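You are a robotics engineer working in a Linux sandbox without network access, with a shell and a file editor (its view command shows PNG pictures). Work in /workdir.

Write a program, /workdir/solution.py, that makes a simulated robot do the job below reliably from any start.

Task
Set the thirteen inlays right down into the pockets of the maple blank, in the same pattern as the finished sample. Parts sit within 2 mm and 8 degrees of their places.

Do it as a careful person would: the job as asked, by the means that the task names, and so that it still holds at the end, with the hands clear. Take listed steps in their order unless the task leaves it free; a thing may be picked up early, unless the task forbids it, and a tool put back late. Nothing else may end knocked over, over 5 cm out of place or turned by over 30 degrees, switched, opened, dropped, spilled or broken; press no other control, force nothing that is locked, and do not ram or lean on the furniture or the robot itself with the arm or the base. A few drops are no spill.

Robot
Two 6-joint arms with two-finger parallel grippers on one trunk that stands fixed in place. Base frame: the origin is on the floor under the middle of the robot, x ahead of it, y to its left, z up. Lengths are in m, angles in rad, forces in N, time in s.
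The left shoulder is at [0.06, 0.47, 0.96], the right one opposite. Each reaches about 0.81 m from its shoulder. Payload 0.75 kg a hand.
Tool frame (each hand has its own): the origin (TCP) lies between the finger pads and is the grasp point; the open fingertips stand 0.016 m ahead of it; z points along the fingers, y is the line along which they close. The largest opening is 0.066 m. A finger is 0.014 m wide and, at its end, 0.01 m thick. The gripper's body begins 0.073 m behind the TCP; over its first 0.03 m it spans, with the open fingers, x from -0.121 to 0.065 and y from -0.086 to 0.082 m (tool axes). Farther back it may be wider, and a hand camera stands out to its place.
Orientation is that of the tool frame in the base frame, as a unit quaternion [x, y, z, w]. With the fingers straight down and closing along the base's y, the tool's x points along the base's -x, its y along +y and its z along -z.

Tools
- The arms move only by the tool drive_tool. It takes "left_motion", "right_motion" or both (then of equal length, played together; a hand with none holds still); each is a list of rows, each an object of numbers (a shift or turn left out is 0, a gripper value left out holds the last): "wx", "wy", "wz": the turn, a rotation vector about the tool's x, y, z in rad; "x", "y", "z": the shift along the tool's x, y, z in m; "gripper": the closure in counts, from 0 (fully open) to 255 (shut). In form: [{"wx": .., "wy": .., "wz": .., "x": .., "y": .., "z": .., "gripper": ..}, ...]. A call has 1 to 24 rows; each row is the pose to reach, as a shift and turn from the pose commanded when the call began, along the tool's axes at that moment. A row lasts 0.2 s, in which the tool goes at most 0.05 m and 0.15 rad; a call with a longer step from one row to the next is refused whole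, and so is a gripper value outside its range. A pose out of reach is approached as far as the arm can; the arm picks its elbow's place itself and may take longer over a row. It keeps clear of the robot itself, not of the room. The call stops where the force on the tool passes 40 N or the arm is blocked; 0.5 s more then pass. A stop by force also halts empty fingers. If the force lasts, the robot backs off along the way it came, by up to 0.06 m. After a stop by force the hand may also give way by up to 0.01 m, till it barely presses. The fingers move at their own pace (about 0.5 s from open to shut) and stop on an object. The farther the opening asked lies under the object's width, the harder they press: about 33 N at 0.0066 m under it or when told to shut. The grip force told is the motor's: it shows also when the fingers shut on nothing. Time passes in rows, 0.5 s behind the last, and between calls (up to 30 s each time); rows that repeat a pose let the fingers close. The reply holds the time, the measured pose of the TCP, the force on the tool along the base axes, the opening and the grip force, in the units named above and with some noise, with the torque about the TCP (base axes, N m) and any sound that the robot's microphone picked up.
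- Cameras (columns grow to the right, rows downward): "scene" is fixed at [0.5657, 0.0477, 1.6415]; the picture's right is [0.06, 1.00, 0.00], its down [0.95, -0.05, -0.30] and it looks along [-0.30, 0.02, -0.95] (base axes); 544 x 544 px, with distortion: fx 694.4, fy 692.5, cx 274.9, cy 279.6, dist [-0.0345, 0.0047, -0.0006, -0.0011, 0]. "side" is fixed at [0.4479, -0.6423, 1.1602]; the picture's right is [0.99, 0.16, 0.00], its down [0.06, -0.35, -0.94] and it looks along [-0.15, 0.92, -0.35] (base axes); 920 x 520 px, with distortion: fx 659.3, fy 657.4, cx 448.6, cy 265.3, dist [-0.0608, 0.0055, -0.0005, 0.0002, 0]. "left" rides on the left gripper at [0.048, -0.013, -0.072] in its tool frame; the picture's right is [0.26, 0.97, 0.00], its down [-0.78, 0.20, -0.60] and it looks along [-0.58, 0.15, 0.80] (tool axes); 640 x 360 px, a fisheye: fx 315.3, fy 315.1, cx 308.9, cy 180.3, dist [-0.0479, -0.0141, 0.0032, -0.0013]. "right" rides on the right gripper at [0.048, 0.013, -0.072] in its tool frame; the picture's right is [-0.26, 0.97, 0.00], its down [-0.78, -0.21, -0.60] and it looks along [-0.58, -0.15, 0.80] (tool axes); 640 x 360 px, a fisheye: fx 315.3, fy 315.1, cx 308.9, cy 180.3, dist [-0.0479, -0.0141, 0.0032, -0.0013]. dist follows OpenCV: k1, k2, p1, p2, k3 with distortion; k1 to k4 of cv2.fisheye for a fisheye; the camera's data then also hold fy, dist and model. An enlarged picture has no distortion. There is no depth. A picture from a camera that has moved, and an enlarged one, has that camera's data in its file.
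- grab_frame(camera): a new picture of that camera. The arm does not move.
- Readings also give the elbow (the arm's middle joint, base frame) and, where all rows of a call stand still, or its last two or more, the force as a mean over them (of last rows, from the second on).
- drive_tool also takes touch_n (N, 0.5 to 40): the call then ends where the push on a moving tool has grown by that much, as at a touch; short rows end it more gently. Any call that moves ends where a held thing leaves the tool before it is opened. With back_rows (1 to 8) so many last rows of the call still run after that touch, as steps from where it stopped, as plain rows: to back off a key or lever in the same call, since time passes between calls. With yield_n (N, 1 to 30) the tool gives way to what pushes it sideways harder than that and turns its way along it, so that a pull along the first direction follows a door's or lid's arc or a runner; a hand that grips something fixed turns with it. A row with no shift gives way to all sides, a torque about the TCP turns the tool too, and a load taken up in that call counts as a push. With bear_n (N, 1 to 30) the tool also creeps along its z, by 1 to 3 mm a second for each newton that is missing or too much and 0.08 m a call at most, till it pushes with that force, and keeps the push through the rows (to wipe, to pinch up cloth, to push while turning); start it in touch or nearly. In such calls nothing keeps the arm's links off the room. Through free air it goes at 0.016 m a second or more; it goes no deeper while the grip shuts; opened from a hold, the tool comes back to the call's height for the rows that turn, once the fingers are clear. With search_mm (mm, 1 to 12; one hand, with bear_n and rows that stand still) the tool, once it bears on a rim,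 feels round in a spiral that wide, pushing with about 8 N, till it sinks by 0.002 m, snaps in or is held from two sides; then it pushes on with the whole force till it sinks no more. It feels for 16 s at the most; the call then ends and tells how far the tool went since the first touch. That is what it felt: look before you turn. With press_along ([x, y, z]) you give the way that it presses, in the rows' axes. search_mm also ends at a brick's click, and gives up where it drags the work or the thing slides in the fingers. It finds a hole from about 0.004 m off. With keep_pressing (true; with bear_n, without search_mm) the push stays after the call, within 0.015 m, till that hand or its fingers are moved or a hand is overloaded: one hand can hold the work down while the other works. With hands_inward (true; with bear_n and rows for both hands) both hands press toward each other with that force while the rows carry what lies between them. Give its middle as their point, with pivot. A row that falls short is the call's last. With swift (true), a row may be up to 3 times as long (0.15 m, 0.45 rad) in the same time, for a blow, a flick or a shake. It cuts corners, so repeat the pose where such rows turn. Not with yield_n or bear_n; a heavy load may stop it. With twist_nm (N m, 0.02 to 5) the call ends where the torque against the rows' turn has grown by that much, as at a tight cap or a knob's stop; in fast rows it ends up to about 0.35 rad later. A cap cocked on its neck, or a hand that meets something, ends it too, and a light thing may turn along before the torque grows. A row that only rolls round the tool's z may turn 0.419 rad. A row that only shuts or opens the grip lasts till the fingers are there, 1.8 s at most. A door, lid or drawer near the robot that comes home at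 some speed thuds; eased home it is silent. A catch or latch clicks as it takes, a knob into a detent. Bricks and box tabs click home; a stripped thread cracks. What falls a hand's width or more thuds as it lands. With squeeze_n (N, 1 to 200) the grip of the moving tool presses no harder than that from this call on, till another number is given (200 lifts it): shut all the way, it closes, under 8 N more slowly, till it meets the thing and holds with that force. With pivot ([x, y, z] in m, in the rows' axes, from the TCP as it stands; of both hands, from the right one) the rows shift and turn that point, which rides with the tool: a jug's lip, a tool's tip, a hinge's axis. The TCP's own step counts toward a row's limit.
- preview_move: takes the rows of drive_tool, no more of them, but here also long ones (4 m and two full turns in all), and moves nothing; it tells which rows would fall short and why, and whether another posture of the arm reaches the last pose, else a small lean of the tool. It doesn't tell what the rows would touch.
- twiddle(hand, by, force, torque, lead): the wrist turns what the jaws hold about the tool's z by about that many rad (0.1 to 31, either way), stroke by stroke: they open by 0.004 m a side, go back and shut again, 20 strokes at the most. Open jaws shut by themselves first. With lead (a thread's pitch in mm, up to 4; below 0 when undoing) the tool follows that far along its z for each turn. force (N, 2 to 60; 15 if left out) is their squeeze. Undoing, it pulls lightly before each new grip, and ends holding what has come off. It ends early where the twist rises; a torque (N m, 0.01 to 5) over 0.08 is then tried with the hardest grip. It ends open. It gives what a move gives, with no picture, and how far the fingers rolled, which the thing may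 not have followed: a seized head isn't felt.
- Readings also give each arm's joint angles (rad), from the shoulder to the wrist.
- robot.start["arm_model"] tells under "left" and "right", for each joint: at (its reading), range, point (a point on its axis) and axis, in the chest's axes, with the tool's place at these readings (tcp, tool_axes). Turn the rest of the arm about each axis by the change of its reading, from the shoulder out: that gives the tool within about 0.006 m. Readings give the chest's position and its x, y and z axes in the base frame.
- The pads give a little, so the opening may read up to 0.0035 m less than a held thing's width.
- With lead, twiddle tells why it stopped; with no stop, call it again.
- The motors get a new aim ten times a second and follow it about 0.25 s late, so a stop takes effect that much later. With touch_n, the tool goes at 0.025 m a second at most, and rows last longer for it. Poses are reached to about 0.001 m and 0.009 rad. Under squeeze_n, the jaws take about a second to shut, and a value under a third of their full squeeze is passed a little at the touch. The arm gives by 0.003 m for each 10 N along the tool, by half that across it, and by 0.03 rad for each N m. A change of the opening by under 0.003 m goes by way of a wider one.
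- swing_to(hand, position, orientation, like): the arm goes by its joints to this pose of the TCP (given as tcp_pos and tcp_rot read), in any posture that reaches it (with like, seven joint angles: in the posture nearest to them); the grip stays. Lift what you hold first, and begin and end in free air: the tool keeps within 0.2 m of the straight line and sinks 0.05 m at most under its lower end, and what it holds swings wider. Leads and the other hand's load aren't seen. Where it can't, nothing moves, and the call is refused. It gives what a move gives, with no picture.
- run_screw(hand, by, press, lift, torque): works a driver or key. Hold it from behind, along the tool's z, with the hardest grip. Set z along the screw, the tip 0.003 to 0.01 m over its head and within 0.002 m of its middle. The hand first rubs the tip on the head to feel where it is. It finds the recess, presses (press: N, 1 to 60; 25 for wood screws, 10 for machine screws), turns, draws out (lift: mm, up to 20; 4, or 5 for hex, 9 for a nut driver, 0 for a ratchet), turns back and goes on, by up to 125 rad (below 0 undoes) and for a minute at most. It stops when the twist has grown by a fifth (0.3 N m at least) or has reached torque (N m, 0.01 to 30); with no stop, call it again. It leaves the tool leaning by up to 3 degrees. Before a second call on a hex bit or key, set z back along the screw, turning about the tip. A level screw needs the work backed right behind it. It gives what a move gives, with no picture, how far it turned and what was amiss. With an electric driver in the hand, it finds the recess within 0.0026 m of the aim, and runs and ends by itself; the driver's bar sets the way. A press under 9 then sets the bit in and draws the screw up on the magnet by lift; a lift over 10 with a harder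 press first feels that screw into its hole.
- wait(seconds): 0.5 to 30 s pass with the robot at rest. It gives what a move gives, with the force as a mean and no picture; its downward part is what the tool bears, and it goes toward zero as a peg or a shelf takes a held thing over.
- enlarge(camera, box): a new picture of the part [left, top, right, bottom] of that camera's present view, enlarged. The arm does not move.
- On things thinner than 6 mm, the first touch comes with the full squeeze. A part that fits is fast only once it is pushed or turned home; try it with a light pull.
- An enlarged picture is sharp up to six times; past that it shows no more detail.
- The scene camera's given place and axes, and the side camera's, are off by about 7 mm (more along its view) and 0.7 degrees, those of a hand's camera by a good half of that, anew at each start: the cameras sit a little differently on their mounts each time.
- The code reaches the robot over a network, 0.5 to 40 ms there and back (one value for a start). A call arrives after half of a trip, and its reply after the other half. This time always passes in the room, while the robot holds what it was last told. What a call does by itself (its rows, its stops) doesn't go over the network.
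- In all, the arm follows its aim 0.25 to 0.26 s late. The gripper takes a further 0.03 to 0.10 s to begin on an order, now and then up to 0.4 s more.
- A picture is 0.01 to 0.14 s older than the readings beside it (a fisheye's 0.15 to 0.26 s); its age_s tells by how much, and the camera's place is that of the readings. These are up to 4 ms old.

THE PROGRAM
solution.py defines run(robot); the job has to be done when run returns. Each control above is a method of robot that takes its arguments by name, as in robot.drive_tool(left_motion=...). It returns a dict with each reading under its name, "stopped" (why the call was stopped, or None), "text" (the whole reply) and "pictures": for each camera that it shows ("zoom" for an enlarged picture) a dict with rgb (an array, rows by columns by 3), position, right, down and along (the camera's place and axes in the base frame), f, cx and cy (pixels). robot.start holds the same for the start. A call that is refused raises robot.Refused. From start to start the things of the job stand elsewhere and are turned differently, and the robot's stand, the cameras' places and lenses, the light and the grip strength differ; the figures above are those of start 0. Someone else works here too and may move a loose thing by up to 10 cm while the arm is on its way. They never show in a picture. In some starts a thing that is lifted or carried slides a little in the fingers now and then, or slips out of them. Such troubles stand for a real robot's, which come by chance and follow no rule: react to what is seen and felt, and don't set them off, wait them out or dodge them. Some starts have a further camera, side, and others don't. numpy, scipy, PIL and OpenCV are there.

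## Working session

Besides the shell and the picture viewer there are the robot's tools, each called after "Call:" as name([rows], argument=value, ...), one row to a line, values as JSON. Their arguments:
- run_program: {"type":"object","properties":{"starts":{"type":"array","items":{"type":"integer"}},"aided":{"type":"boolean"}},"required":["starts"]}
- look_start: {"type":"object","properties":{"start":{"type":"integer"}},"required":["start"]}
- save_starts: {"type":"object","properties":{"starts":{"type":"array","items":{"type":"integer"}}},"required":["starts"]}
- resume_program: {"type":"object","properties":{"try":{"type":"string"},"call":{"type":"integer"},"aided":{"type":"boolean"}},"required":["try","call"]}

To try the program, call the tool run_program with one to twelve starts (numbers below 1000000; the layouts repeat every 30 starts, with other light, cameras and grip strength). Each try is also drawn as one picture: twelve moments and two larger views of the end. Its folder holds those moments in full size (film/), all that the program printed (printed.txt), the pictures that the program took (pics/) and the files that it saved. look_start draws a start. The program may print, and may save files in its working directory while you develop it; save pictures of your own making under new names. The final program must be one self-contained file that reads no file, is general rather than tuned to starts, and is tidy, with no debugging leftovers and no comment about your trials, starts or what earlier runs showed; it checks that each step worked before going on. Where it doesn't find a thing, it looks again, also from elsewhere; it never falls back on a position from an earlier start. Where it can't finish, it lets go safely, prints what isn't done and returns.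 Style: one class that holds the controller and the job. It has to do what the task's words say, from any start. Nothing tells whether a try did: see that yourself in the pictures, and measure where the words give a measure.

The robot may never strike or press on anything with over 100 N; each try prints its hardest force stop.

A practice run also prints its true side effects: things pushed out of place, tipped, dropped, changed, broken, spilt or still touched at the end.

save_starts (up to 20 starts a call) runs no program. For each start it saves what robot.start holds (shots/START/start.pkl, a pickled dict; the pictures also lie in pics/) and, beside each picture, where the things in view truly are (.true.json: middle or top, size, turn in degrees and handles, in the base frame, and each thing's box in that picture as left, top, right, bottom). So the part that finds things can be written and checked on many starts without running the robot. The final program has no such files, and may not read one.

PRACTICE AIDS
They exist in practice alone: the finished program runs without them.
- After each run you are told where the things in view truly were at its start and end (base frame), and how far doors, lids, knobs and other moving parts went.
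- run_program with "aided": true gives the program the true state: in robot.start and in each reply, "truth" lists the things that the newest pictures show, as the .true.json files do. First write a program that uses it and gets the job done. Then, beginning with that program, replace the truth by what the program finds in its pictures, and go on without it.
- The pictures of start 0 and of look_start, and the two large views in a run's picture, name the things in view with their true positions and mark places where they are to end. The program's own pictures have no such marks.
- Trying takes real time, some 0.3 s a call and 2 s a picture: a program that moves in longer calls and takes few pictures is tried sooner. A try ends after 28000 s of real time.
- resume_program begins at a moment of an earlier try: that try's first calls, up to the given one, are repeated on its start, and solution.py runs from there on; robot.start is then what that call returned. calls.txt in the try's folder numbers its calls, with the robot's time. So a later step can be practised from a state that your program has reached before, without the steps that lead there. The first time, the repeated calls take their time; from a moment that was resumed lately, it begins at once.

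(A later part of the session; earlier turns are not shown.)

```bash
cd /workdir; cat src/m_job.py | sed -n 780,1119p
```

```text
    def best_delivery(self, arm, goals):
        """The cheapest way to bring the inlay, as it sits in the fingers now, to one of the goals."""
        held = arm.held
        grasp = Record(hands=inverse(held.at)[None], widths=np.array([held.width]))
        ways = self.deliveries(self.room(), arm, held.shape, grasp, goals)
        return Record(cost=ways.costs[0], end=ways.poses[0], goal=ways.goals[0])

    def let_go(self, arm):
        """Opens the fingers as far as there is room, and lifts the hand off."""
        width, arm.held = max(arm.held.width, arm.opening), None
        self.set_fingers(arm, self.widest_opening(self.room(), self.hand(arm), width, np.array([3, 5, 8, 12]) * MM))
        self.withdraw(arm, 14 * MM)

    def set_down(self, arm, end=None):
        """Sets the held inlay down in that pose, or else wherever that is easy."""
        held = arm.held
        if end is None:
            way = self.best_delivery(arm, self.resting_places(self.room(), held.shape))
            end = way.end
            if np.isinf(way.cost):
                spot = self.resting_places(self.room(), held.shape)[0].at[:3, 3]
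                end = leaning(spot, -np.arctan2(SHOULDERS[arm.side][1], spot[0]), 0.3) @ held.at
                end = laid(held.shape, end, self.floor_at(spot) + 3 * MM)
        floor, hand = lowest(held.shape, end), end @ inverse(held.at)
        self.travel(arm, shift(0, 0, 18 * MM) @ hand)
        self.refit_held(arm, self.look(arm, carry(self.hand(arm), held.at[:3, 3]), 0.06))
        hand = laid(held.shape, hand @ held.at, floor) @ inverse(held.at)
        self.settle(arm, shift(0, 0, 4 * MM) @ hand, 2 * MM)
        self.follow(arm, self.line(arm, shift(0, 0, -1 * MM) @ hand, 2 * MM), free=False)
        self.let_go(arm)
        return self.presume(held.colour, held.shape, end, 0.7)

    def slide_blank(self, near, across):
        """Takes the blank by its sides, near a point if it can, and slides it across the bench by this much."""
        width, along = np.ptp(BLANK_TOP[:, 0]), carry(inverse(self.blank), near)[1]
        grips = np.array([leaning([0, y, -8 * MM], heading, lean) for y in np.arange(-6, 7) * 26 * MM
                          for heading in (-np.pi / 2, np.pi / 2) for lean in np.arange(-6, 9) * 6 * DEG])
        arm, hand = self.best_hand(self.room(), self.blank @ grips, 8 * np.abs(grips[:, 1, 3] - along / 2),
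                                   width + 4 * MM, 12 * MM)
        relative = inverse(self.blank) @ hand
        pocket = np.argmin([abs(at[1, 3] - relative[1, 3]) for _, at in POCKETS])
        self.travel(arm, shift(0, 0, 24 * MM) @ hand, opening=width + 18 * MM)
        self.require_blank(arm, self.look(arm, hand[:3, 3], 0.14), pocket, 5 * MM)
        self.settle(arm, self.blank @ relative, 2 * MM)
        try:
            self.set_fingers(arm, 0, squeeze_n=SQUEEZE)
            start, way = self.hand(arm), self.blank[:3, 0]
            if abs(arm.opening + PAD_GIVE - width) > 3 * MM:
                raise Mishap('the fingers did not close on the blank as they should')
            end = shift(way * (across + np.sign(across) * SLIDING_LAG)) @ start
            self.follow(arm, self.line(arm, end, 3 * MM), free=False)
            self.assume_blank(shift(way * (gap(start, self.hand(arm))[:3] @ way)) @ self.blank)
        finally:
            self.set_fingers(arm, width + 18 * MM)
        self.withdraw(arm, 25 * MM)
        self.overview()
        if not self.sight_blank(arm, pocket, 0.03, 8 * DEG):
            raise Mishap('the blank is not where it was slid to')

    def make_room(self, inlay, pocket, plan):
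        """Slides the blank a little if that frees an inlay which it hems in; returns whether it did."""
        bystanders = [carry(other.pose, SOLIDS[other.shape].corners) for other in self.loose
                      if other.pose[2, 3] < BLANK_HEIGHT and (other is inlay or not self.setbacks_with(other))]
        maps = height_maps(bystanders + [carry(self.sample, SAMPLE_BODY.corners)])
        blank, options = self.blank, [(plan.cost - 1.5, 0.0)]
        for across in BLANK_SLIDES - carry(inverse(self.bench), blank[:3, 3])[0]:
            passed = np.array([blank @ shift(across * share, 0, -6 * MM) for share in (0.5, 1)])
            if abs(across) > 10 * MM and intrusion(maps, passed, BASE_EDGES.points)[1].max() <= 0:
                self.state[24:26] = passed[1, :2, 3]
                options.append((self.plan(inlay, pocket).cost + 30 * abs(across), across))
        self.state[24:26], across = blank[:2, 3], min(options, key=lambda option: option[0])[1]
        if across:
            self.slide_blank(inlay.pose[:3, 3], across)
        return bool(across)

    def off_seat(self, arm, pocket):
        """How far the held inlay's lower face is from the pocket's floor."""
        return foot(self.hand(arm) @ arm.held.at) - foot(self.seat(pocket))

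    def sight_pocket(self, arm, pocket, reach, clear=True):
        """Measures the blank and, if it is clear of that, the held inlay; returns how far it is from its seat."""
        held = arm.held
        picture = self.look(arm, carry(self.hand(arm), held.at[:3, 3]) - self.off_seat(arm, pocket) / 2, 0.125)
        if clear and not self.refit_held(arm, picture):
            raise Mishap(f'the {name(held)} is not seen in the fingers')
        block(picture, [(SOLIDS[held.shape], self.hand(arm) @ held.at)])
        self.require_blank(arm, picture, pocket, reach)
        return self.off_seat(arm, pocket)

    def require_blank(self, arm, picture, pocket, reach):
        if not any(self.fit_blank(arm, picture, pocket, span) for span in (reach, 3 * reach)):
            raise Mishap('the blank is not where it was')

    def choose_hook(self, arm, way, tried):
        """The corner to enter by: one toward the arm, for which the hand has room, and not one that has just failed."""
        held, goal = arm.held, way.goal
        seat, grip = self.seat(goal.pocket), inverse(goal.at) @ way.end @ inverse(held.at)
        away = outward(arm.side, seat) @ seat[:3, :3]
        hooks = HOOKS[held.shape] + [Record(tilt=goal.tilt, down=np.zeros(3), pull=np.zeros(3), cost=2)]
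        poses = np.vstack([way_in(held.shape, hook, goal.tilt, 0, [1, 6, 13]) for hook in hooks])
        hands = seat @ shift(2 * MM * UP) @ poses @ grip
        costs = self.rate(self.room(), arm, hands, np.full(len(hands), held.width), 0)
        costs = [0.5 * min(cost, 50) + hook.cost + 0.6 * (hook.down + unit(hook.pull)) @ away + (hook.pull @ away > 0)
                 + 0.7 * sum(hook.down @ other.down > 0.9 for other in tried)
                 for hook, cost in zip(hooks, costs.reshape(-1, 3).max(1))]
        return hooks[np.argmin(costs)]

    def enter(self, arm, way, hook, aim):
        """Holds the inlay over its pocket by sight, and leads it in with a little twisting of the wrist."""
        held, pocket = arm.held, way.goal.pocket
        spin = inverse(way.goal.at) @ way.end
        poses = way_in(held.shape, hook, way.goal.tilt, aim @ self.seat(pocket)[:3, :3]) @ spin
        hands = self.seat(pocket) @ poses @ inverse(held.at)
        for _ in range(3):
            self.follow(arm, self.line(arm, backed_off(hands[0], 3 * MM))[:-1] + self.run_up(arm, hands[0]))
            self.sight_pocket(arm, pocket, 4 * MM)
            hands = self.seat(pocket) @ poses @ inverse(held.at)
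            if np.linalg.norm(gap(hands[0], self.hand(arm))[:3]) < 3.5 * MM:
                break
        path, rows = np.array([self.posture(arm, hand) for hand in hands]), np.arange(len(hands))
        descent = path[7] - path[1]
        run_up = np.sign(descent) * np.maximum(0.01 - np.abs(descent), 0) * [1, 0, 1, 0, 0, 0]
        path -= np.outer(np.interp(rows, [1, 4.5], [1, 0]), run_up)
        path[:, 5] += np.interp(rows, [6, 7, 19, 21], [0, 2.5, 2.5, 0]) * DEG * np.where(rows % 4 < 2, 1, -1)
        self.follow(arm, path, free=False)
        self.doubt_blank(1 * MM, 0.3 * DEG)

    def press(self, arm, hand, depths, sway=0.0, drag=np.zeros(3)):
        """Presses down from a pose by these depths in turn, swaying, twisting and at last dragging; then eases off."""
        away = outward(arm.side, hand)
        radius, path = (hand[:3, 3] - SHOULDERS[arm.side]) @ away, []
        for k, depth in enumerate(depths):
            aside = drag * np.clip(3 * k / len(depths) - 1.3, 0, 1) - SLIDE * max(depth, 0) * away
            joints = self.posture(arm, shift(aside - depth * UP) @ hand)
            size = np.clip(min(k, len(depths) - 2 - k) / 2, 0, 1)
            joints[0] += size * sway / radius * np.sin(k * np.pi / 3)
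            joints[5] += size * 3 * DEG * (1 if k % 4 < 2 else -1)
            path.append(joints)
        self.follow(arm, path, free=False)
        self.send(arm, [self.posture(arm, shift(0, 0, -2 * MM) @ self.hand(arm)) - SAG] * 2)
        arm.direction = np.zeros(6)
        self.doubt_blank(1 * MM, 0.3 * DEG)

    def insert(self, arm, pocket, end):
        """Brings the held inlay into its pocket and lets it go there; each miss corrects the aim of the next try."""
        held, aim, tried = arm.held, -1.5 * MM * outward(arm.side, end), []
        self.travel(arm, shift(0, 0, POCKET_DEPTH + 14 * MM) @ end @ inverse(held.at))
        for _ in range(MOST_TRIES):
            self.sight_pocket(arm, pocket, 5 * MM)
            way = self.best_delivery(arm, self.seat_goals(pocket))
            if way.cost > 12 or np.linalg.norm(gap(held.first, held.at)[3:]) > 14 * DEG:
                raise Mishap(f'the {name(held)} sits badly in the fingers')
            if np.linalg.norm(gap(self.hand(arm) @ held.at, way.end)[3:]) > 0.5:
                self.travel(arm, shift(0, 0, POCKET_DEPTH + 14 * MM) @ way.end @ inverse(held.at))
            tried.append(self.choose_hook(arm, way, tried))
            last = inverse(self.seat(pocket)) @ way.end
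            deep = 2.3 * MM + 0.6 * (foot(way.end) - foot(self.seat(pocket)))[2]
            self.enter(arm, way, tried[-1], aim)
            off = self.sight_pocket(arm, pocket, 4 * MM, clear=False)
            if deep < off[2] < POCKET_DEPTH and np.linalg.norm(off[:2]) < 2.3 * MM:
                self.press(arm, shift(0, 0, 2 * MM) @ self.seat(pocket) @ last @ inverse(held.at),
                           np.linspace(2, 7, 20) * MM, 1.8 * MM)
                off, deep = self.sight_pocket(arm, pocket, 4 * MM, clear=False), deep + 0.7 * MM
            if off[2] < deep and np.linalg.norm(off[:2]) < 3 * MM:
                return self.let_go(arm)
            aim = aim - 0.35 * off * [1, 1, 0]
            aim *= min(1, 3.5 * MM / np.linalg.norm(aim))
            self.withdraw(arm, 15 * MM)
        raise Mishap(f'the {name(held)} does not go into its pocket')

    # ------------------------------------------------------------ checking the work

    def judge(self, picture, pocket):
        """How the right inlay sits in a pocket, by a picture in which the blank has been fitted."""
        seat, (colour, shape), bodies = self.seat(pocket), self.kind(pocket), picture.bodies
        picture.bodies = [(solid, at) for solid, at in bodies if np.linalg.norm(at[:3, 3] - seat[:3, 3]) > 5 * MM]
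        picture.bodies += self.seated(self.done - {pocket})
        variance = scatter([0.5 * MM, 0.5 * MM, 3 * MM], [5 * DEG, 5 * DEG, 2 * DEG])
        fit = refit_inlay(picture, Record(colour=colour, shape=shape), seat, variance, 3 * MM, BLANK_HEIGHT + 1 * MM)
        picture.bodies, off = bodies, gap(seat, fit.pose)
        aside, tilt = np.linalg.norm(off[:2]), np.linalg.norm(off[3:])
        near = fit.support > 0.8 and fit.coloured > 0.5 and aside < 2.5 * MM and -1.2 * MM < off[2] < 6 * MM
        home = near and aside < 1 * MM and off[2] < 1.2 * MM and tilt < 4 * DEG
        return Record(home=home, proud=near and not home and tilt < 20 * DEG, pose=fit.pose)

    def check(self, pockets, heading):
        """Looks slantwise at neighbouring pockets, from this heading, and judges each."""
        middle = pockets[len(pockets) // 2]
        arm, picture = self.view(self.seat(middle)[:3, 3], 0.135, 0.12, heading=heading, lean=25 * DEG)
        block(picture, self.seated(set(pockets) - self.done))
        self.require_blank(arm, picture, middle, 4 * MM)
        return [self.judge(picture, k) for k in pockets]

    def press_home(self, pocket, at):
        """Presses with the shut fingertips on an inlay that stands proud; one on the rim is dragged off it."""
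        top = carry(self.seat(pocket), THICKNESS / 2 * UP)
        astray = (foot(at) - foot(self.seat(pocket))) * [1, 1, 0]
        hands = np.array([leaning(top, heading, lean) @ shift(-PAD_HALF_WIDTH * np.sign(lean), 0, 0)
                          for heading, lean in zip(HEADINGS, LEANS)])
        arm, hand = self.best_hand(self.room(filled=[]), hands, 0.1 * HEADINGS ** 2, 0, 0)
        relative = inverse(self.blank) @ hand
        self.travel(arm, shift(0, 0, 16 * MM) @ self.blank @ relative, opening=0, squeeze_n=SQUEEZE)
        self.fit_blank(arm, self.look(arm, top, 0.14), pocket, 5 * MM)
        hand = shift(0, 0, 3 * MM) @ self.blank @ relative
        self.settle(arm, shift(0, 0, 5 * MM) @ hand, 1.5 * MM)
        self.press(arm, hand, np.minimum(np.linspace(-3, 12, 22), 8) * MM,
                   drag=-2 * astray * (np.linalg.norm(astray) > 1.4 * MM))
        self.withdraw(arm, 14 * MM)

    def confirm(self, pocket):
        """Looks, and presses if need be, till an inlay is right down; otherwise it counts as loose again."""
        self.done.discard(pocket)
        misses = 0
        for heading in (0, 0.7, -0.7, 0.35):
            verdict, = self.check([pocket], heading)
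            if verdict.home:
                return self.done.add(pocket)
            misses += not verdict.proud
            if misses == 3 or heading == 0.35:
                break
            if verdict.proud:
                self.press_home(pocket, verdict.pose)
        colour, shape = self.kind(pocket)
        self.presume(colour, shape, shift(0, 0, 3 * MM) @ self.seat(pocket), 0.4)
        raise Mishap(f'the {colour} {shape} does not sit in its pocket')

    def review(self):
        """Looks over all the inlays that have been set, and sees to those that are no longer right down."""
        for group in ((0, 1, 2), (3, 4, 5), (6,), (7, 8, 9), (10, 11, 12)):
            pockets = [k for k in group if k in self.done and k not in self.reviewed]
            for pocket, verdict in zip(pockets, self.check(pockets, -0.3) if pockets else ()):
                if not verdict.home:
                    self.failures[pocket] += 1
                    self.confirm(pocket)
                self.reviewed.add(pocket)

    # ------------------------------------------------------------ the whole job

    def take(self, inlay, pocket, plan):
        """Has a close look at an inlay and takes it up; returns the plan by which it did so."""
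        try:
            inlay = self.inspect(inlay, plan)
            plan = self.plan(inlay, pocket)
            hemmed_in = plan.cost > AWKWARD and self.setbacks_with(inlay) and inlay.pose[2, 3] < BLANK_HEIGHT
            if hemmed_in and self.make_room(inlay, pocket, plan):
                inlay = self.inspect(inlay, self.plan(inlay, pocket))
                plan = self.plan(inlay, pocket)
            if np.isinf(plan.cost):
                raise Mishap(f'the {name(inlay)} cannot be reached')
            self.pick(inlay, plan)
        except Mishap:
            self.setbacks.append(inlay)
            raise
        return plan

    def fill(self, pocket, inlay, plan):
        """Takes an inlay to its pocket, by way of a resting place where it has to be gripped anew."""
        for _ in range(4):
            plan = self.take(inlay, pocket, plan)
            if plan.goal.pocket is not None:
                self.reviewed.clear()
                self.failures[pocket] += 1
                self.insert(plan.arm, pocket, plan.end)
                self.confirm(pocket)
                self.failures[pocket] -= 1
                self.searches = 0
                return
            inlay = self.set_down(plan.arm, plan.end)
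        self.failures[pocket] += 1
        raise Mishap(f'the {name(inlay)} cannot be turned the right way')

    def free_hands(self):
        """Lifts the hands clear, and sets down what they still hold."""
        for arm in self.arms.values():
            if arm.held and arm.opening < 3 * MM:
                arm.held = None
            if not arm.parked and arm.command is not None:
                self.withdraw(arm, 20 * MM, opening=None if arm.held else arm.opening + 4 * MM)
            if arm.held:
                self.set_down(arm)

    def prepare(self):
        """Finds the blank, measures the arms against it, and reads the pattern."""
        self.find_blank()
        for arm in self.arms.values():
            self.calibrate(arm)
        if np.linalg.norm(gap(self.bench, self.blank)[:2]) < 25 * MM:
            self.bench = self.blank
        overview = self.learn_pattern()
        self.order_pockets()
        self.survey(overview)

    def advance(self):
        """Does the next step of the job; returns whether there was one."""
        if self.troubled:
            self.free_hands()
            if self.earlier:
                self.survey(self.overview())
            self.troubled = False
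        if not self.earlier:
            self.prepare()
        task = self.next_task()
        if task.cost > OUT_OF_TURN and self.lacking() and self.searches < min(task.cost / 6, MOST_SEARCHES):
            self.search()
        elif np.isfinite(task.cost):
            self.fill(task.pocket, task.inlay, task.plan)
        elif self.done - self.reviewed:
            self.review()
        else:
            return False
        return True

    def note(self, trouble):
        print(f'Looking again: {trouble}.')

    def run(self):
        mishaps = 0
        while mishaps < (MOST_MISHAPS if self.earlier else 4):
            try:
                if not self.advance():
                    break
            except Mishap as trouble:
                self.note(trouble)
                mishaps, self.troubled = mishaps + 1, True
        self.leave()

    def leave(self):
        """Takes the hands away and tells how far the job has got."""
        for step in (self.free_hands, self.free_hands, self.park_both):
            try:
                step()
            except Mishap as trouble:
                self.note(trouble)
        missing = [f'{self.colours[k] or "the"} {POCKETS[k][0]} (pocket {k + 1} from the right)'
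                   for k in range(len(POCKETS)) if k not in self.done]
        print('Not set: ' + ', '.join(missing) if missing else 'All thirteen inlays are set.')


def run(robot):
    InlaySetter(robot).run()
```

```bash
cd /workdir; cat src/e_plan.py; cat src/b_things.py; cat exp/devhead.py
```

```text
# ---------------------------------------------------------------- room for the hand

MAP_CORNER, MAP_SIZE, MAP_MARGINS = np.array([0.0, -0.7]), (1000, 1400), (1, 3, 6)
BODY_BOXES = [((-30, 38), (-88, 88), (-135, -87)), ((-123, -26), (-28, 28), (-175, -100)),
              ((34, 67), (-28, 28), (-125, -80)), ((-42, 44), (-42, 42), (-260, -135))]
BODY_POINTS = np.array([(x, y, z) for xs, ys, zs in BODY_BOXES for z in zs
                        for x in np.linspace(*xs, 6) for y in np.linspace(*ys, 2 + (ys[1] - ys[0]) // 14)]) * MM
PAD_POINTS = np.array([(across * PAD_HALF_WIDTH, out * PAD_THICKNESS, -back * MM) for back in (0, 3, 6, 10, 14)
                       for across in (-1, -0.5, 0, 0.5, 1) for out in (0, 0.5, 1) if not back or abs(across) == 1])
SHANK_POINTS = np.array([(3.8 + across * min(5 + 0.34 * back, 28), out, -back) for back in (18, 24, 32, 42, 54, 70, 87)
                         for across in (-1, -0.5, 0, 0.5, 1) for out in (0, min(2 + 0.45 * back, 30))]) * MM


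def on_both_fingers(points, opening):
    points = points + [0, opening / 2, 0]
    return np.vstack([points, points * [1, -1, 1]])


def hand_points(opening):
    return np.vstack([BODY_POINTS, on_both_fingers(np.vstack([PAD_POINTS, SHANK_POINTS]), opening)])


def height_maps(things):
    """Maps of how high things, each given by its corners, stand on the table: one for each margin round them."""
    maps = np.full((len(MAP_MARGINS), *MAP_SIZE), TABLE, np.float32)
    for corners in sorted(things, key=lambda corners: corners[:, 2].max()):
        hull = cv2.convexHull(np.round((corners[:, :2] - MAP_CORNER) / MM)[:, ::-1].astype(np.int32))
        for heights, margin in zip(maps, MAP_MARGINS):
            cv2.fillConvexPoly(heights, hull, corners[:, 2].max())
            cv2.polylines(heights, [hull], True, corners[:, 2].max(), 2 * margin - 1)
    return maps


def intrusion(maps, hands, points):
    """How deep, at most, the points of a hand lie in each map, for each of the hand's poses."""
    places = points @ np.swapaxes(hands[:, :3, :3], 1, 2) + hands[:, None, :3, 3]
    cells = np.clip(np.round((places[..., :2] - MAP_CORNER) / MM).astype(int), 0, np.array(MAP_SIZE) - 1)
    return (maps[:, cells[..., 0], cells[..., 1]] - places[..., 2]).max(-1)


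def crowding(maps, hands, width, opening):
    """A cost for how closely the hand, open or shut on that width, comes to things; infinite if it strikes them."""
    points = np.vstack([hand_points(opening), on_both_fingers(PAD_POINTS, width)])
    tight, near, wide = np.maximum(intrusion(maps, hands, points), 0) / MM
    return np.where(tight < 2.5, 1.5 * tight + 0.3 * np.minimum(near, 4) + 0.1 * np.minimum(wide, 4), np.inf)


def box(outline, at, top):
    return np.c_[carry(at, np.c_[outline, np.zeros(len(outline))])[:, :2], np.full(len(outline), top)]


# ---------------------------------------------------------------- grasps

# The ways to pinch each shape from the side: the hand's heading in degrees, and a cost for pinching corners.
PINCHES = {'dot': [(0, 0)],
           'bar': [(0, 0), (90, 0.3)],
           'diamond': [(57.3, 0), (-57.3, 0), (0, 4), (90, 3)],
           'lozenge': [(90, 0), (39.3, 0.2), (-39.3, 0.2), (0, 4)],
           'arrow': [(90, 0), (-90, 0), (0, 1.2), (180, 1.2)]}
SPINS = {shape: np.array([about('z', 2 * np.pi * k / count) for k in range(count)])
         for shape, count in (('dot', 24), ('bar', 2), ('diamond', 2), ('lozenge', 2), ('arrow', 1))}
SYMMETRIES = {shape: np.concatenate([spins, spins @ about('y', np.pi)]) for shape, spins in SPINS.items()}
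TOPPLING = {shape: np.arctan2((outline * side_normals(outline)).sum(1).min(), THICKNESS / 2)
            for shape, outline in OUTLINES.items()}


def grasps_for(shape):
    """Poses of the hand in the inlay's frame, each with the width that it grips and a cost.

    The first kind leaves the part free that goes into the pocket. The second keeps the pads off the floor both
    when the inlay lies on its side and when it stands. The third holds it by its top and bottom. Rolling the
    hand off a grasp has a price, which is high where a finger could rise off the arrow's point.
    """
    rows, middle = [], shift(0, -3 * MM * (shape == 'arrow'), 0)
    for heading, cost in PINCHES[shape]:
        frame = (middle if abs(heading) == 90 else pose()) @ about('z', heading * DEG)
        along, across = ((OUTLINES[shape] - frame[:2, 3]) @ frame[:2, :2]).T
        width, pointed = np.ptp(across).round(4), shape == 'arrow' and abs(heading) != 90
        depths = ((3.5 * MM, 0, 0.1),) if pointed else ((1 * MM, 0, 0.1), (1 * MM, 1.5 * MM, 0.5))
        for lean in np.arange(-90, 91, 6) * DEG:
            way, rise, run = np.sign(lean), PAD_HALF_WIDTH * abs(np.sin(lean)), PAD_HALF_WIDTH * np.cos(lean)
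            if abs(lean) < 62 * DEG:
                rows.append((frame @ leaning([way * rise, 0, rise + 0.3 * MM], 0, lean), width, cost))
            for depth, back, extra in depths if abs(lean) > 28 * DEG else ():
                tip = [way * min(depth, (way * along).max() - 1.3 * MM - run), 0, max(-1 * MM, rise - 5.2 * MM)]
                rows.append((frame @ leaning(tip, 0, lean) @ shift(0, 0, -back), width, cost + extra))
    for way in np.arange(1 if shape == 'dot' else 24) * 15 * DEG:
        frame = middle @ about('z', way) @ about('x', np.pi / 2)
        overlap = -((OUTLINES[shape] - frame[:2, 3]) @ frame[:2, 2]).min()
        rows += [(frame @ shift(0, 0, -back), THICKNESS, cost) for back, cost in ((0, 0.5), (2.5 * MM, 1.3))
                 if overlap - back > 3.4 * MM]
    hands, widths, costs = map(np.array, zip(*rows))
    return Record(hands=hands, widths=widths, costs=costs,
                  roll_prices=np.where((widths > 20 * MM) & (shape == 'arrow'), 200, 18))


GRASPS = {shape: grasps_for(shape) for shape in OUTLINES}


def laid(shape, at, floor):
    """An inlay's pose, raised or lowered so that it touches a floor of this height."""
    return shift(0, 0, floor - lowest(shape, at)) @ at


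def foot(at):
    """The middle of the lower face of an inlay that stands about upright."""
    return at[:3, 3] - THICKNESS / 2 * np.sign(at[2, 2]) * at[:3, 2]


def slant(hands):
    """The angle between the fingers and straight down."""
    return np.arccos(np.clip(-hands[..., 2, 2], -1, 1))


def tipped(shape, poses, axes, angle):
    """An inlay's poses, each turned about its axis, with the lowest point kept at its height."""
    out = poses.copy()
    out[..., :3, :3] = Rotation.from_rotvec(axes * angle).as_matrix() @ poses[..., :3, :3]
    out[..., 2, 3] += lowest(shape, poses) - lowest(shape, out)
    return out


def backed_off(hand, distance):
    """A hand pose moved back along the way by which the fingers come over a thing: upward, along their pads."""
    return shift(distance * unit(UP - hand[:3, 1] * hand[2, 1])) @ hand


def unlike(shape, a, b):
    """The angle between two attitudes of an inlay, its symmetries aside."""
    traces = np.trace((inverse(a) @ b @ SYMMETRIES[shape])[:, :3, :3], axis1=1, axis2=2)
    return np.arccos(np.clip((traces.max() - 1) / 2, -1, 1))


def apart(one, other):
    return np.linalg.norm(one.pose[:3, 3] - other.pose[:3, 3])


def clashing(one, other):
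    """Whether two sightings of inlays take up the same room, so that only one of them can be true."""
    core = carry(other.pose, SOLIDS[other.shape].points / 2)
    return apart(one, other) < 12 * MM or clearance(SOLIDS[one.shape], one.pose, core).min() < 0


def kind_of(inlay):
    return inlay.colour, inlay.shape


def name(inlay):
    return ' '.join(kind_of(inlay))


def alike(one, other):
    return kind_of(one) == kind_of(other) and clashing(one, other)


# ---------------------------------------------------------------- the way into a pocket

def hooks_for(shape):
    """The ways to enter with one corner first: the tilt that dips it, and the direction into the pocket's corner."""
    outline = OUTLINES[shape]
    if shape == 'dot':
        ways = [(way, 1.2 * way) for way in ring(1, 12)]
    else:
        sides = np.stack([np.roll(outline, 1, 0) - outline, np.roll(outline, -1, 0) - outline], 1)
        ways = zip(unit(-np.linalg.inv(sides).sum(-1)), grown(outline, 1.0) - outline)
    return [Record(tilt=angle * np.r_[-down[1], down[0], 0], down=np.r_[down, 0], pull=np.r_[pull, 0], cost=cost)
            for down, pull in ways for angle, cost in ((13 * DEG, 0), (8 * DEG, 1))]


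HOOKS = {shape: hooks_for(shape) for shape in OUTLINES}


def in_pocket(shape, tilt, aside=np.zeros(3), height=0.0):
    """An inlay's pose in the frame of its seat: tilted, shifted aside, and this high over the pocket's floor."""
    return laid(shape, shift(aside - 5 * MM * UP) @ turn(tilt) @ shift(5 * MM * UP), height - THICKNESS / 2)


def way_in(shape, hook, last_tilt, aim, rows=np.arange(23)):
    """The poses, in the frame of its seat, through which an inlay is led into its pocket.

    It comes down tilted, dips one corner into the pocket, draws that against the walls and is righted there.
    Meanwhile it is led off by aim, because the soft arm slides outward when it bears on something.
    """
    shares = np.interp(rows, [1, 7, 19], [1.5, 1.2, 0])
    pulls = np.interp(rows, [7, 12, 18, 21], [-1.2, 2.5, 2.5, 0]) * MM
    leads = np.interp(rows, [5, 7, 18, 21], [0, 1, 1, 0])
    heights = np.interp(rows, [1, 5, 7, 12, 19], [12, 5, 1.5, 1.5, -2]) * MM
    tilts = last_tilt + np.outer(shares, hook.tilt - last_tilt)
    return np.array([in_pocket(shape, tilt, pull * hook.pull + lead * aim, height)
                     for tilt, pull, lead, height in zip(tilts, pulls, leads, heights)])
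# ---------------------------------------------------------------- the things of the job

TABLE, BOARD_HEIGHT, BLANK_HEIGHT, SAMPLE_HEIGHT = 0.740, 0.747, 0.788, 0.808
THICKNESS = 13 * MM
OUTLINES = {
    'dot': ring(6 * MM),
    'bar': rectangle(11 * MM, 4 * MM),
    'diamond': np.array([[9, 0], [0, 14], [-9, 0], [0, -14]]) * MM,
    'lozenge': np.array([[11, -7], [11, 7], [0, 16], [-11, 7], [-11, -7], [0, -16]]) * MM,
    'arrow': np.array([[7, -13], [7, 3], [0, 13], [-7, 3], [-7, -13]]) * MM,
}
SOLIDS = {shape: prism(outline, -THICKNESS / 2, THICKNESS / 2, 0.4 * MM) if shape == 'dot' else
          prism(grown(outline, -0.1 * MM), -THICKNESS / 2, THICKNESS / 2, 0.85 * MM)
          for shape, outline in OUTLINES.items()}
HALF_ROW = [('dot', 29), ('bar', 46), ('diamond', 71), ('bar', 96), ('dot', 113), ('arrow', 139)]
POCKETS = ([(shape, shift(0, -y * MM, 0) @ about('z', np.pi)) for shape, y in HALF_ROW[::-1]]
           + [('lozenge', pose())] + [(shape, shift(0, y * MM, 0)) for shape, y in HALF_ROW])
POCKET_PLAY = 0.3 * MM
POCKET_DEPTH = 5 * MM
BLANK_TOP = rectangle(19 * MM, 165 * MM)
POCKET_EDGES = [placed(flat_edges(grown(OUTLINES[shape], POCKET_PLAY), 1, 0.03 * MM), at) for shape, at in POCKETS]
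BLANK_EDGES = flat_edges(BLANK_TOP, 0, 0.1 * MM, 2 * MM)
BASE_EDGES = placed(flat_edges(rectangle(26.3 * MM, 186 * MM), 0, 0.4 * MM, 2 * MM), shift(0, 0, -38 * MM))
BLANK_EDGES.rim[:], BASE_EDGES.rim[:] = False, False
BLANK_BODY = prism(rectangle(19 * MM, 186 * MM), -38 * MM, 0, step=1.0)
BLANK_BASE = prism(rectangle(27 * MM, 186 * MM), TABLE - BLANK_HEIGHT, -38 * MM, step=1.0)
SEATS = [at @ shift(0, 0, THICKNESS / 2 - POCKET_DEPTH) for _, at in POCKETS]
SAMPLE_BODY = prism(rectangle(24 * MM, 170 * MM), TABLE - SAMPLE_HEIGHT, 0, step=1.0)
BOARD_OUTLINE = rectangle(41 * MM, 180 * MM)
# What else is on the bench (a tray, a vice with a cue, things at the back): spans in x and y from the blank, and top.
NEIGHBOURS = [prism(rectangle(np.ptp(xs) / 2, np.ptp(ys) / 2) + np.mean([xs, ys], 1), TABLE - BLANK_HEIGHT,
                    top - BLANK_HEIGHT, step=1.0)
              for xs, ys, top in (((-0.17, -0.01), (0.255, 0.56), 0.752), ((-0.17, -0.01), (0.268, 0.56), 0.8),
                                  ((0.003, 0.075), (0.213, 0.56), 0.775), ((0.015, 0.075), (0.25, 0.56), 0.85),
                                  ((0.19, 0.39), (0, 0.6), 0.95))]


def lowest(shape, poses):
    """The height of an inlay's lowest point."""
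    solid = SOLIDS[shape]
    return (poses[..., 2, :3] @ solid.corners.T).min(-1) + poses[..., 2, 3] - solid.radius


# ======================================================================= development hooks
import pickle, time, functools, traceback, os
np.set_printoptions(precision=4,suppress=True,linewidth=200)
def show(six): return '[%s |%s]'%(' '.join('%.1f'%x for x in six[:3]*1000),' '.join('%.1f'%x for x in six[3:]/DEG))
def mm(v): return '(%s)'%' '.join('%.1f'%x for x in np.asarray(v)*1000)
CALLS=open('calls.pkl','wb'); LOG=open('log.txt','w'); G=Record(n=0,clock=0,calls=0,job=None,pic=None,reply=None)
def say(*a): print('%4d %5.0f'%(G.calls,G.clock),*a,file=LOG,flush=True)
def overlay(p,f,good=(0,255,0)):
    if not hasattr(p,'im') or not hasattr(f,'edges'): return
    for q,h in zip(project(p,carry(f.at,f.edges.points)),f.hits):
        if np.abs(q).max()<5000: cv2.circle(p.im,tuple(np.round(q*16).astype(int)),12,good if h>0.4 else (255,0,255),-1,cv2.LINE_AA,4)
    cv2.imwrite('v%03d.jpg'%p.n,p.im)
def keep(p,**more):
    G.n+=1; p.n=G.n; G.pic=p; j=G.job
    pickle.dump(dict(rgb=cv2.imencode('.png',p.rgb)[1],f=p.f,centre=p.centre,at=p.at,blank=j.blank,board=j.board,bench=j.bench,sample=j.sample,done=set(j.done),call=G.calls,**more),open('k%03d.pkl'%p.n,'wb'))
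    p.im=np.clip(255*(p.rgb[:,:,::-1]/255.)**0.7,0,255).astype(np.uint8); cv2.imwrite('v%03d.jpg'%p.n,p.im)
def tilt_of(T): return np.degrees(np.arccos(min(1,abs(T[2,2]))))
def told(x): return '%s %s %s t%.0f y%.0f s%.2f'%(x.colour,x.shape,mm(x.pose[:3,3]),tilt_of(x.pose),np.degrees(np.arctan2(x.pose[1,0],x.pose[0,0])),x.support)
class Spy:
    def __init__(s,robot): s.r=robot; s.start=robot.start; s.Refused=robot.Refused
    def __getattr__(s,name):
        def call(**k):
            r=getattr(s.r,name)(**k); G.calls+=1; G.clock=r.get('clock',G.clock); G.reply=r
            for side,arm in G.job.arms.items() if G.job else ():
                if side+'_joint angles' in r and (side+'_motion' in k or k.get('camera')==side or k.get('hand')==side):
                    import sys; fr=sys._getframe(1); names=[]
                    while fr and len(names)<4:
                        if fr.f_code.co_name not in ('new','send','follow','<genexpr>'): names.append(fr.f_code.co_name)
                        fr=fr.f_back
                    q=np.array(r[side+'_joint angles'])[[0,1,3,4,5,6]]*JOINT_SIGNS[side]
                    pickle.dump(dict(n=G.calls,t=G.clock,name=name,who=names,side=side,q=q,F=r[side+'_ft_force'],T=r[side+'_ft_torque'],o=r[side+'_opening'],rows=k.get(side+'_motion'),cmd0=arm.command,hand=moved(hand_at(side,q+G.job.state[arm.zeros]),G.job.state[arm.flex]),stopped=r.get('stopped')),CALLS); CALLS.flush()
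            if r.get('stopped') or 'search_mm' in k:
                say('  !',name,r.get('stopped'),[l for l in r['text'].split('\n') if not l.startswith(('left','right','chest','clock','stopped'))])
            elif name=='drive_tool':
                x=[l for l in r['text'].split('\n') if l.strip() and not l.startswith(('left','right','chest','clock','stopped'))]
                if x: say('  ~',x)
            return r
        return call
def after(owner,name):
    def deco(hook):
        old=owner[name] if isinstance(owner,dict) else getattr(owner,name)
        def new(*a,**k):
            out=old(*a,**k); hook(out,*a,**k); return out
        owner.__setitem__(name,new) if isinstance(owner,dict) else setattr(owner,name,new)
    return deco
J=InlaySetter
@after(J,'look')
def _(p,s,arm,target,width): keep(p,arm={k:v for k,v in vars(arm).items() if k!='lens'})
@after(J,'overview')
def _(p,s): keep(p,arm={}); say('overview pic',p.n,'cast',p.cast)
@after(globals(),'fit_pose')
def _(f,p,*a,**k): G.fit=f; G.fits=getattr(G,'fits',[])[-4:]+[f]
@after(globals(),'refit_inlay')
def _(f,p,inlay,guess,*a,**k): f.guess=guess; G.refits=getattr(G,'refits',[])[-20:]+[f]
@after(J,'find_own_fingertips')
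def _(ok,s,arm): overlay(G.pic,G.fit); say('fingertips',arm.side,ok,'%.2f'%G.fit.support,show(gap(CAMERA_MOUNTS[arm.side],arm.mount)))
@after(J,'learn')
def _(o,s,arm,spot,surprise,information): G.surprise=surprise
@after(J,'fit_blank')
def _(ok,s,arm,p,pocket,*a,**k): G.fit=G.fit if len(G.fits)<5 else max(G.fits,key=lambda f:f.evidence); overlay(p,G.fit,(255,255,0)); say('   blank pic',p.n,pocket,ok,'s%.2f n%d'%(G.fit.support,G.fit.count),show(G.surprise) if ok else '')
_fb=J.fit_blank
def fit_blank(*a,**k): G.fits=[]; return _fb(*a,**k)
J.fit_blank=fit_blank
@after(J,'calibrate')
def _(o,s,arm): say('calibrated',arm.side,'cast',s.casts[arm.side],s.state[arm.zeros]/DEG,'blank',s.state[24:])
@after(J,'read_sample')
def _(o,s,p): say('sample',p.n,''.join((c or '?')[0] for c in s.colours),None if s.sample is None else twist(s.sample)[[0,1,5]])
@after(J,'note_inlays')
def _(found,s,p,*a):
    for f in found: overlay(p,f); say('   found pic',p.n,told(f))
@after(J,'plan')
def _(p,s,inlay,pocket):
    say('plan',pocket,told(inlay),'cost %.1f'%p.cost,*((p.arm.side,'w%.0f'%(p.width*1e3),'slant %.0f>%.0f'%(slant(p.hand)/DEG,slant(p.end@p.grasp)/DEG),'roll %.0f'%np.degrees(np.arcsin(p.hand[2,1])),'seat' if p.goal.pocket is not None else 'rest %s t%.0f'%(mm(p.end[:3,3]),tilt_of(p.end))) if np.isfinite(p.cost) else ()))
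_track=J.track
def track(s,arm,inlay,reach):
    G.refits=[]
    try: _track(s,arm,inlay,reach)
    finally: f=max(G.refits,key=lambda f:f.merit); overlay(G.pic,f); say('   track pic',G.pic.n,'s%.2f c%.2f n%d'%(f.support,f.coloured,f.count),show(gap(f.guess,f.pose)),'z %.1f'%(f.pose[2,3]*1e3))
J.track=track
@after(J,'set_fingers')
def _(o,s,arm,opening,**k): say('   fingers %.1f -> %.1f'%(opening*1e3,arm.opening*1e3),'hand',mm(s.hand(arm)[:3,3]))
_held=J.refit_held
def refit_held(s,arm,p):
    before=arm.held.at; G.refits=[]; ok=_held(s,arm,p); H=s.hand(arm)@arm.held.at
    f=min(G.refits,key=lambda f:np.abs(f.pose-H).max()); overlay(p,f)
    say('   held pic',p.n,ok,'s%.2f c%.2f n%d'%(f.support,f.coloured,f.count),'first' if f is G.refits[0] else 'SLID(%.2f)'%G.refits[0].support,show(gap(before,arm.held.at)),'o%.1f'%(arm.opening*1e3)); return ok
J.refit_held=refit_held
@after(J,'sight_pocket')
def _(off,s,arm,pocket,reach,clear=True): say('  off' if clear else '  RESULT',mm(off if clear else G.R@off),'tilt %.1f'%tilt_of(s.hand(arm)@arm.held.at),'q',arm.joints.round(2))
@after(J,'judge')
def _(ok,s,p,pocket): f=G.refits[-1]; overlay(p,f); say('  '+('HOME' if ok.home else 'PROUD' if ok.proud else 'OUT'),pocket,'pic',p.n,'s%.2f c%.2f n%d'%(f.support,f.coloured,f.count),show(gap(f.guess,f.pose)))
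@after(J,'press_home')
def _(o,s,pocket,at): say('  PRESSED',pocket,mm(foot(at)-foot(s.seat(pocket))))
@after(J,'enter')
def _(o,s,arm,way,hook,aim):
    seat=s.seat(way.goal.pocket); out=outward(arm.side,seat); o=out@seat[:3,:3]; G.R=np.array([out,np.cross(UP,out),UP])
    say('  ENTER',arm.held.shape,way.goal.pocket,arm.side,'sl%.0f'%(slant(s.hand(arm))/DEG),'tilt%.0f'%(np.linalg.norm(hook.tilt)/DEG),'wend%.0f'%(np.linalg.norm(way.goal.tilt)/DEG),'down%.0f pull%.0f'%tuple(np.degrees(np.arccos(-unit(v)@o)) for v in (hook.down,hook.pull)),'aim',mm(G.R@aim),'F',(G.R@G.reply[arm.side+'_ft_force']).round(0))
@after(J,'press')
def _(o,s,arm,hand,depths,sway=0,drag=0): say('  PRESS sway%.1f'%(sway*1e3))
@after(J,'order_pockets')
def _(o,s): say('order',s.earlier)
@after(J,'assume_blank')
def _(o,s,at): say('assume blank',twist(at)[[0,1,5]])
@after(J,'survey')
def _(o,s,p): say('survey',len(s.loose),'lacking',s.lacking())
@after(J,'search')
def _(o,s): say('SEARCHED',s.searches,len(s.loose),'lacking',s.lacking())
def note(s,trouble): say('MISHAP',trouble); print('M%d'%G.calls,trouble)
J.note=note
def run(robot):
    G.job=J(Spy(robot)); t0=time.process_time()
    try: G.job.run()
    except Exception: say(traceback.format_exc()); raise
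    say('END cpu %.0f'%(time.process_time()-t0))
```

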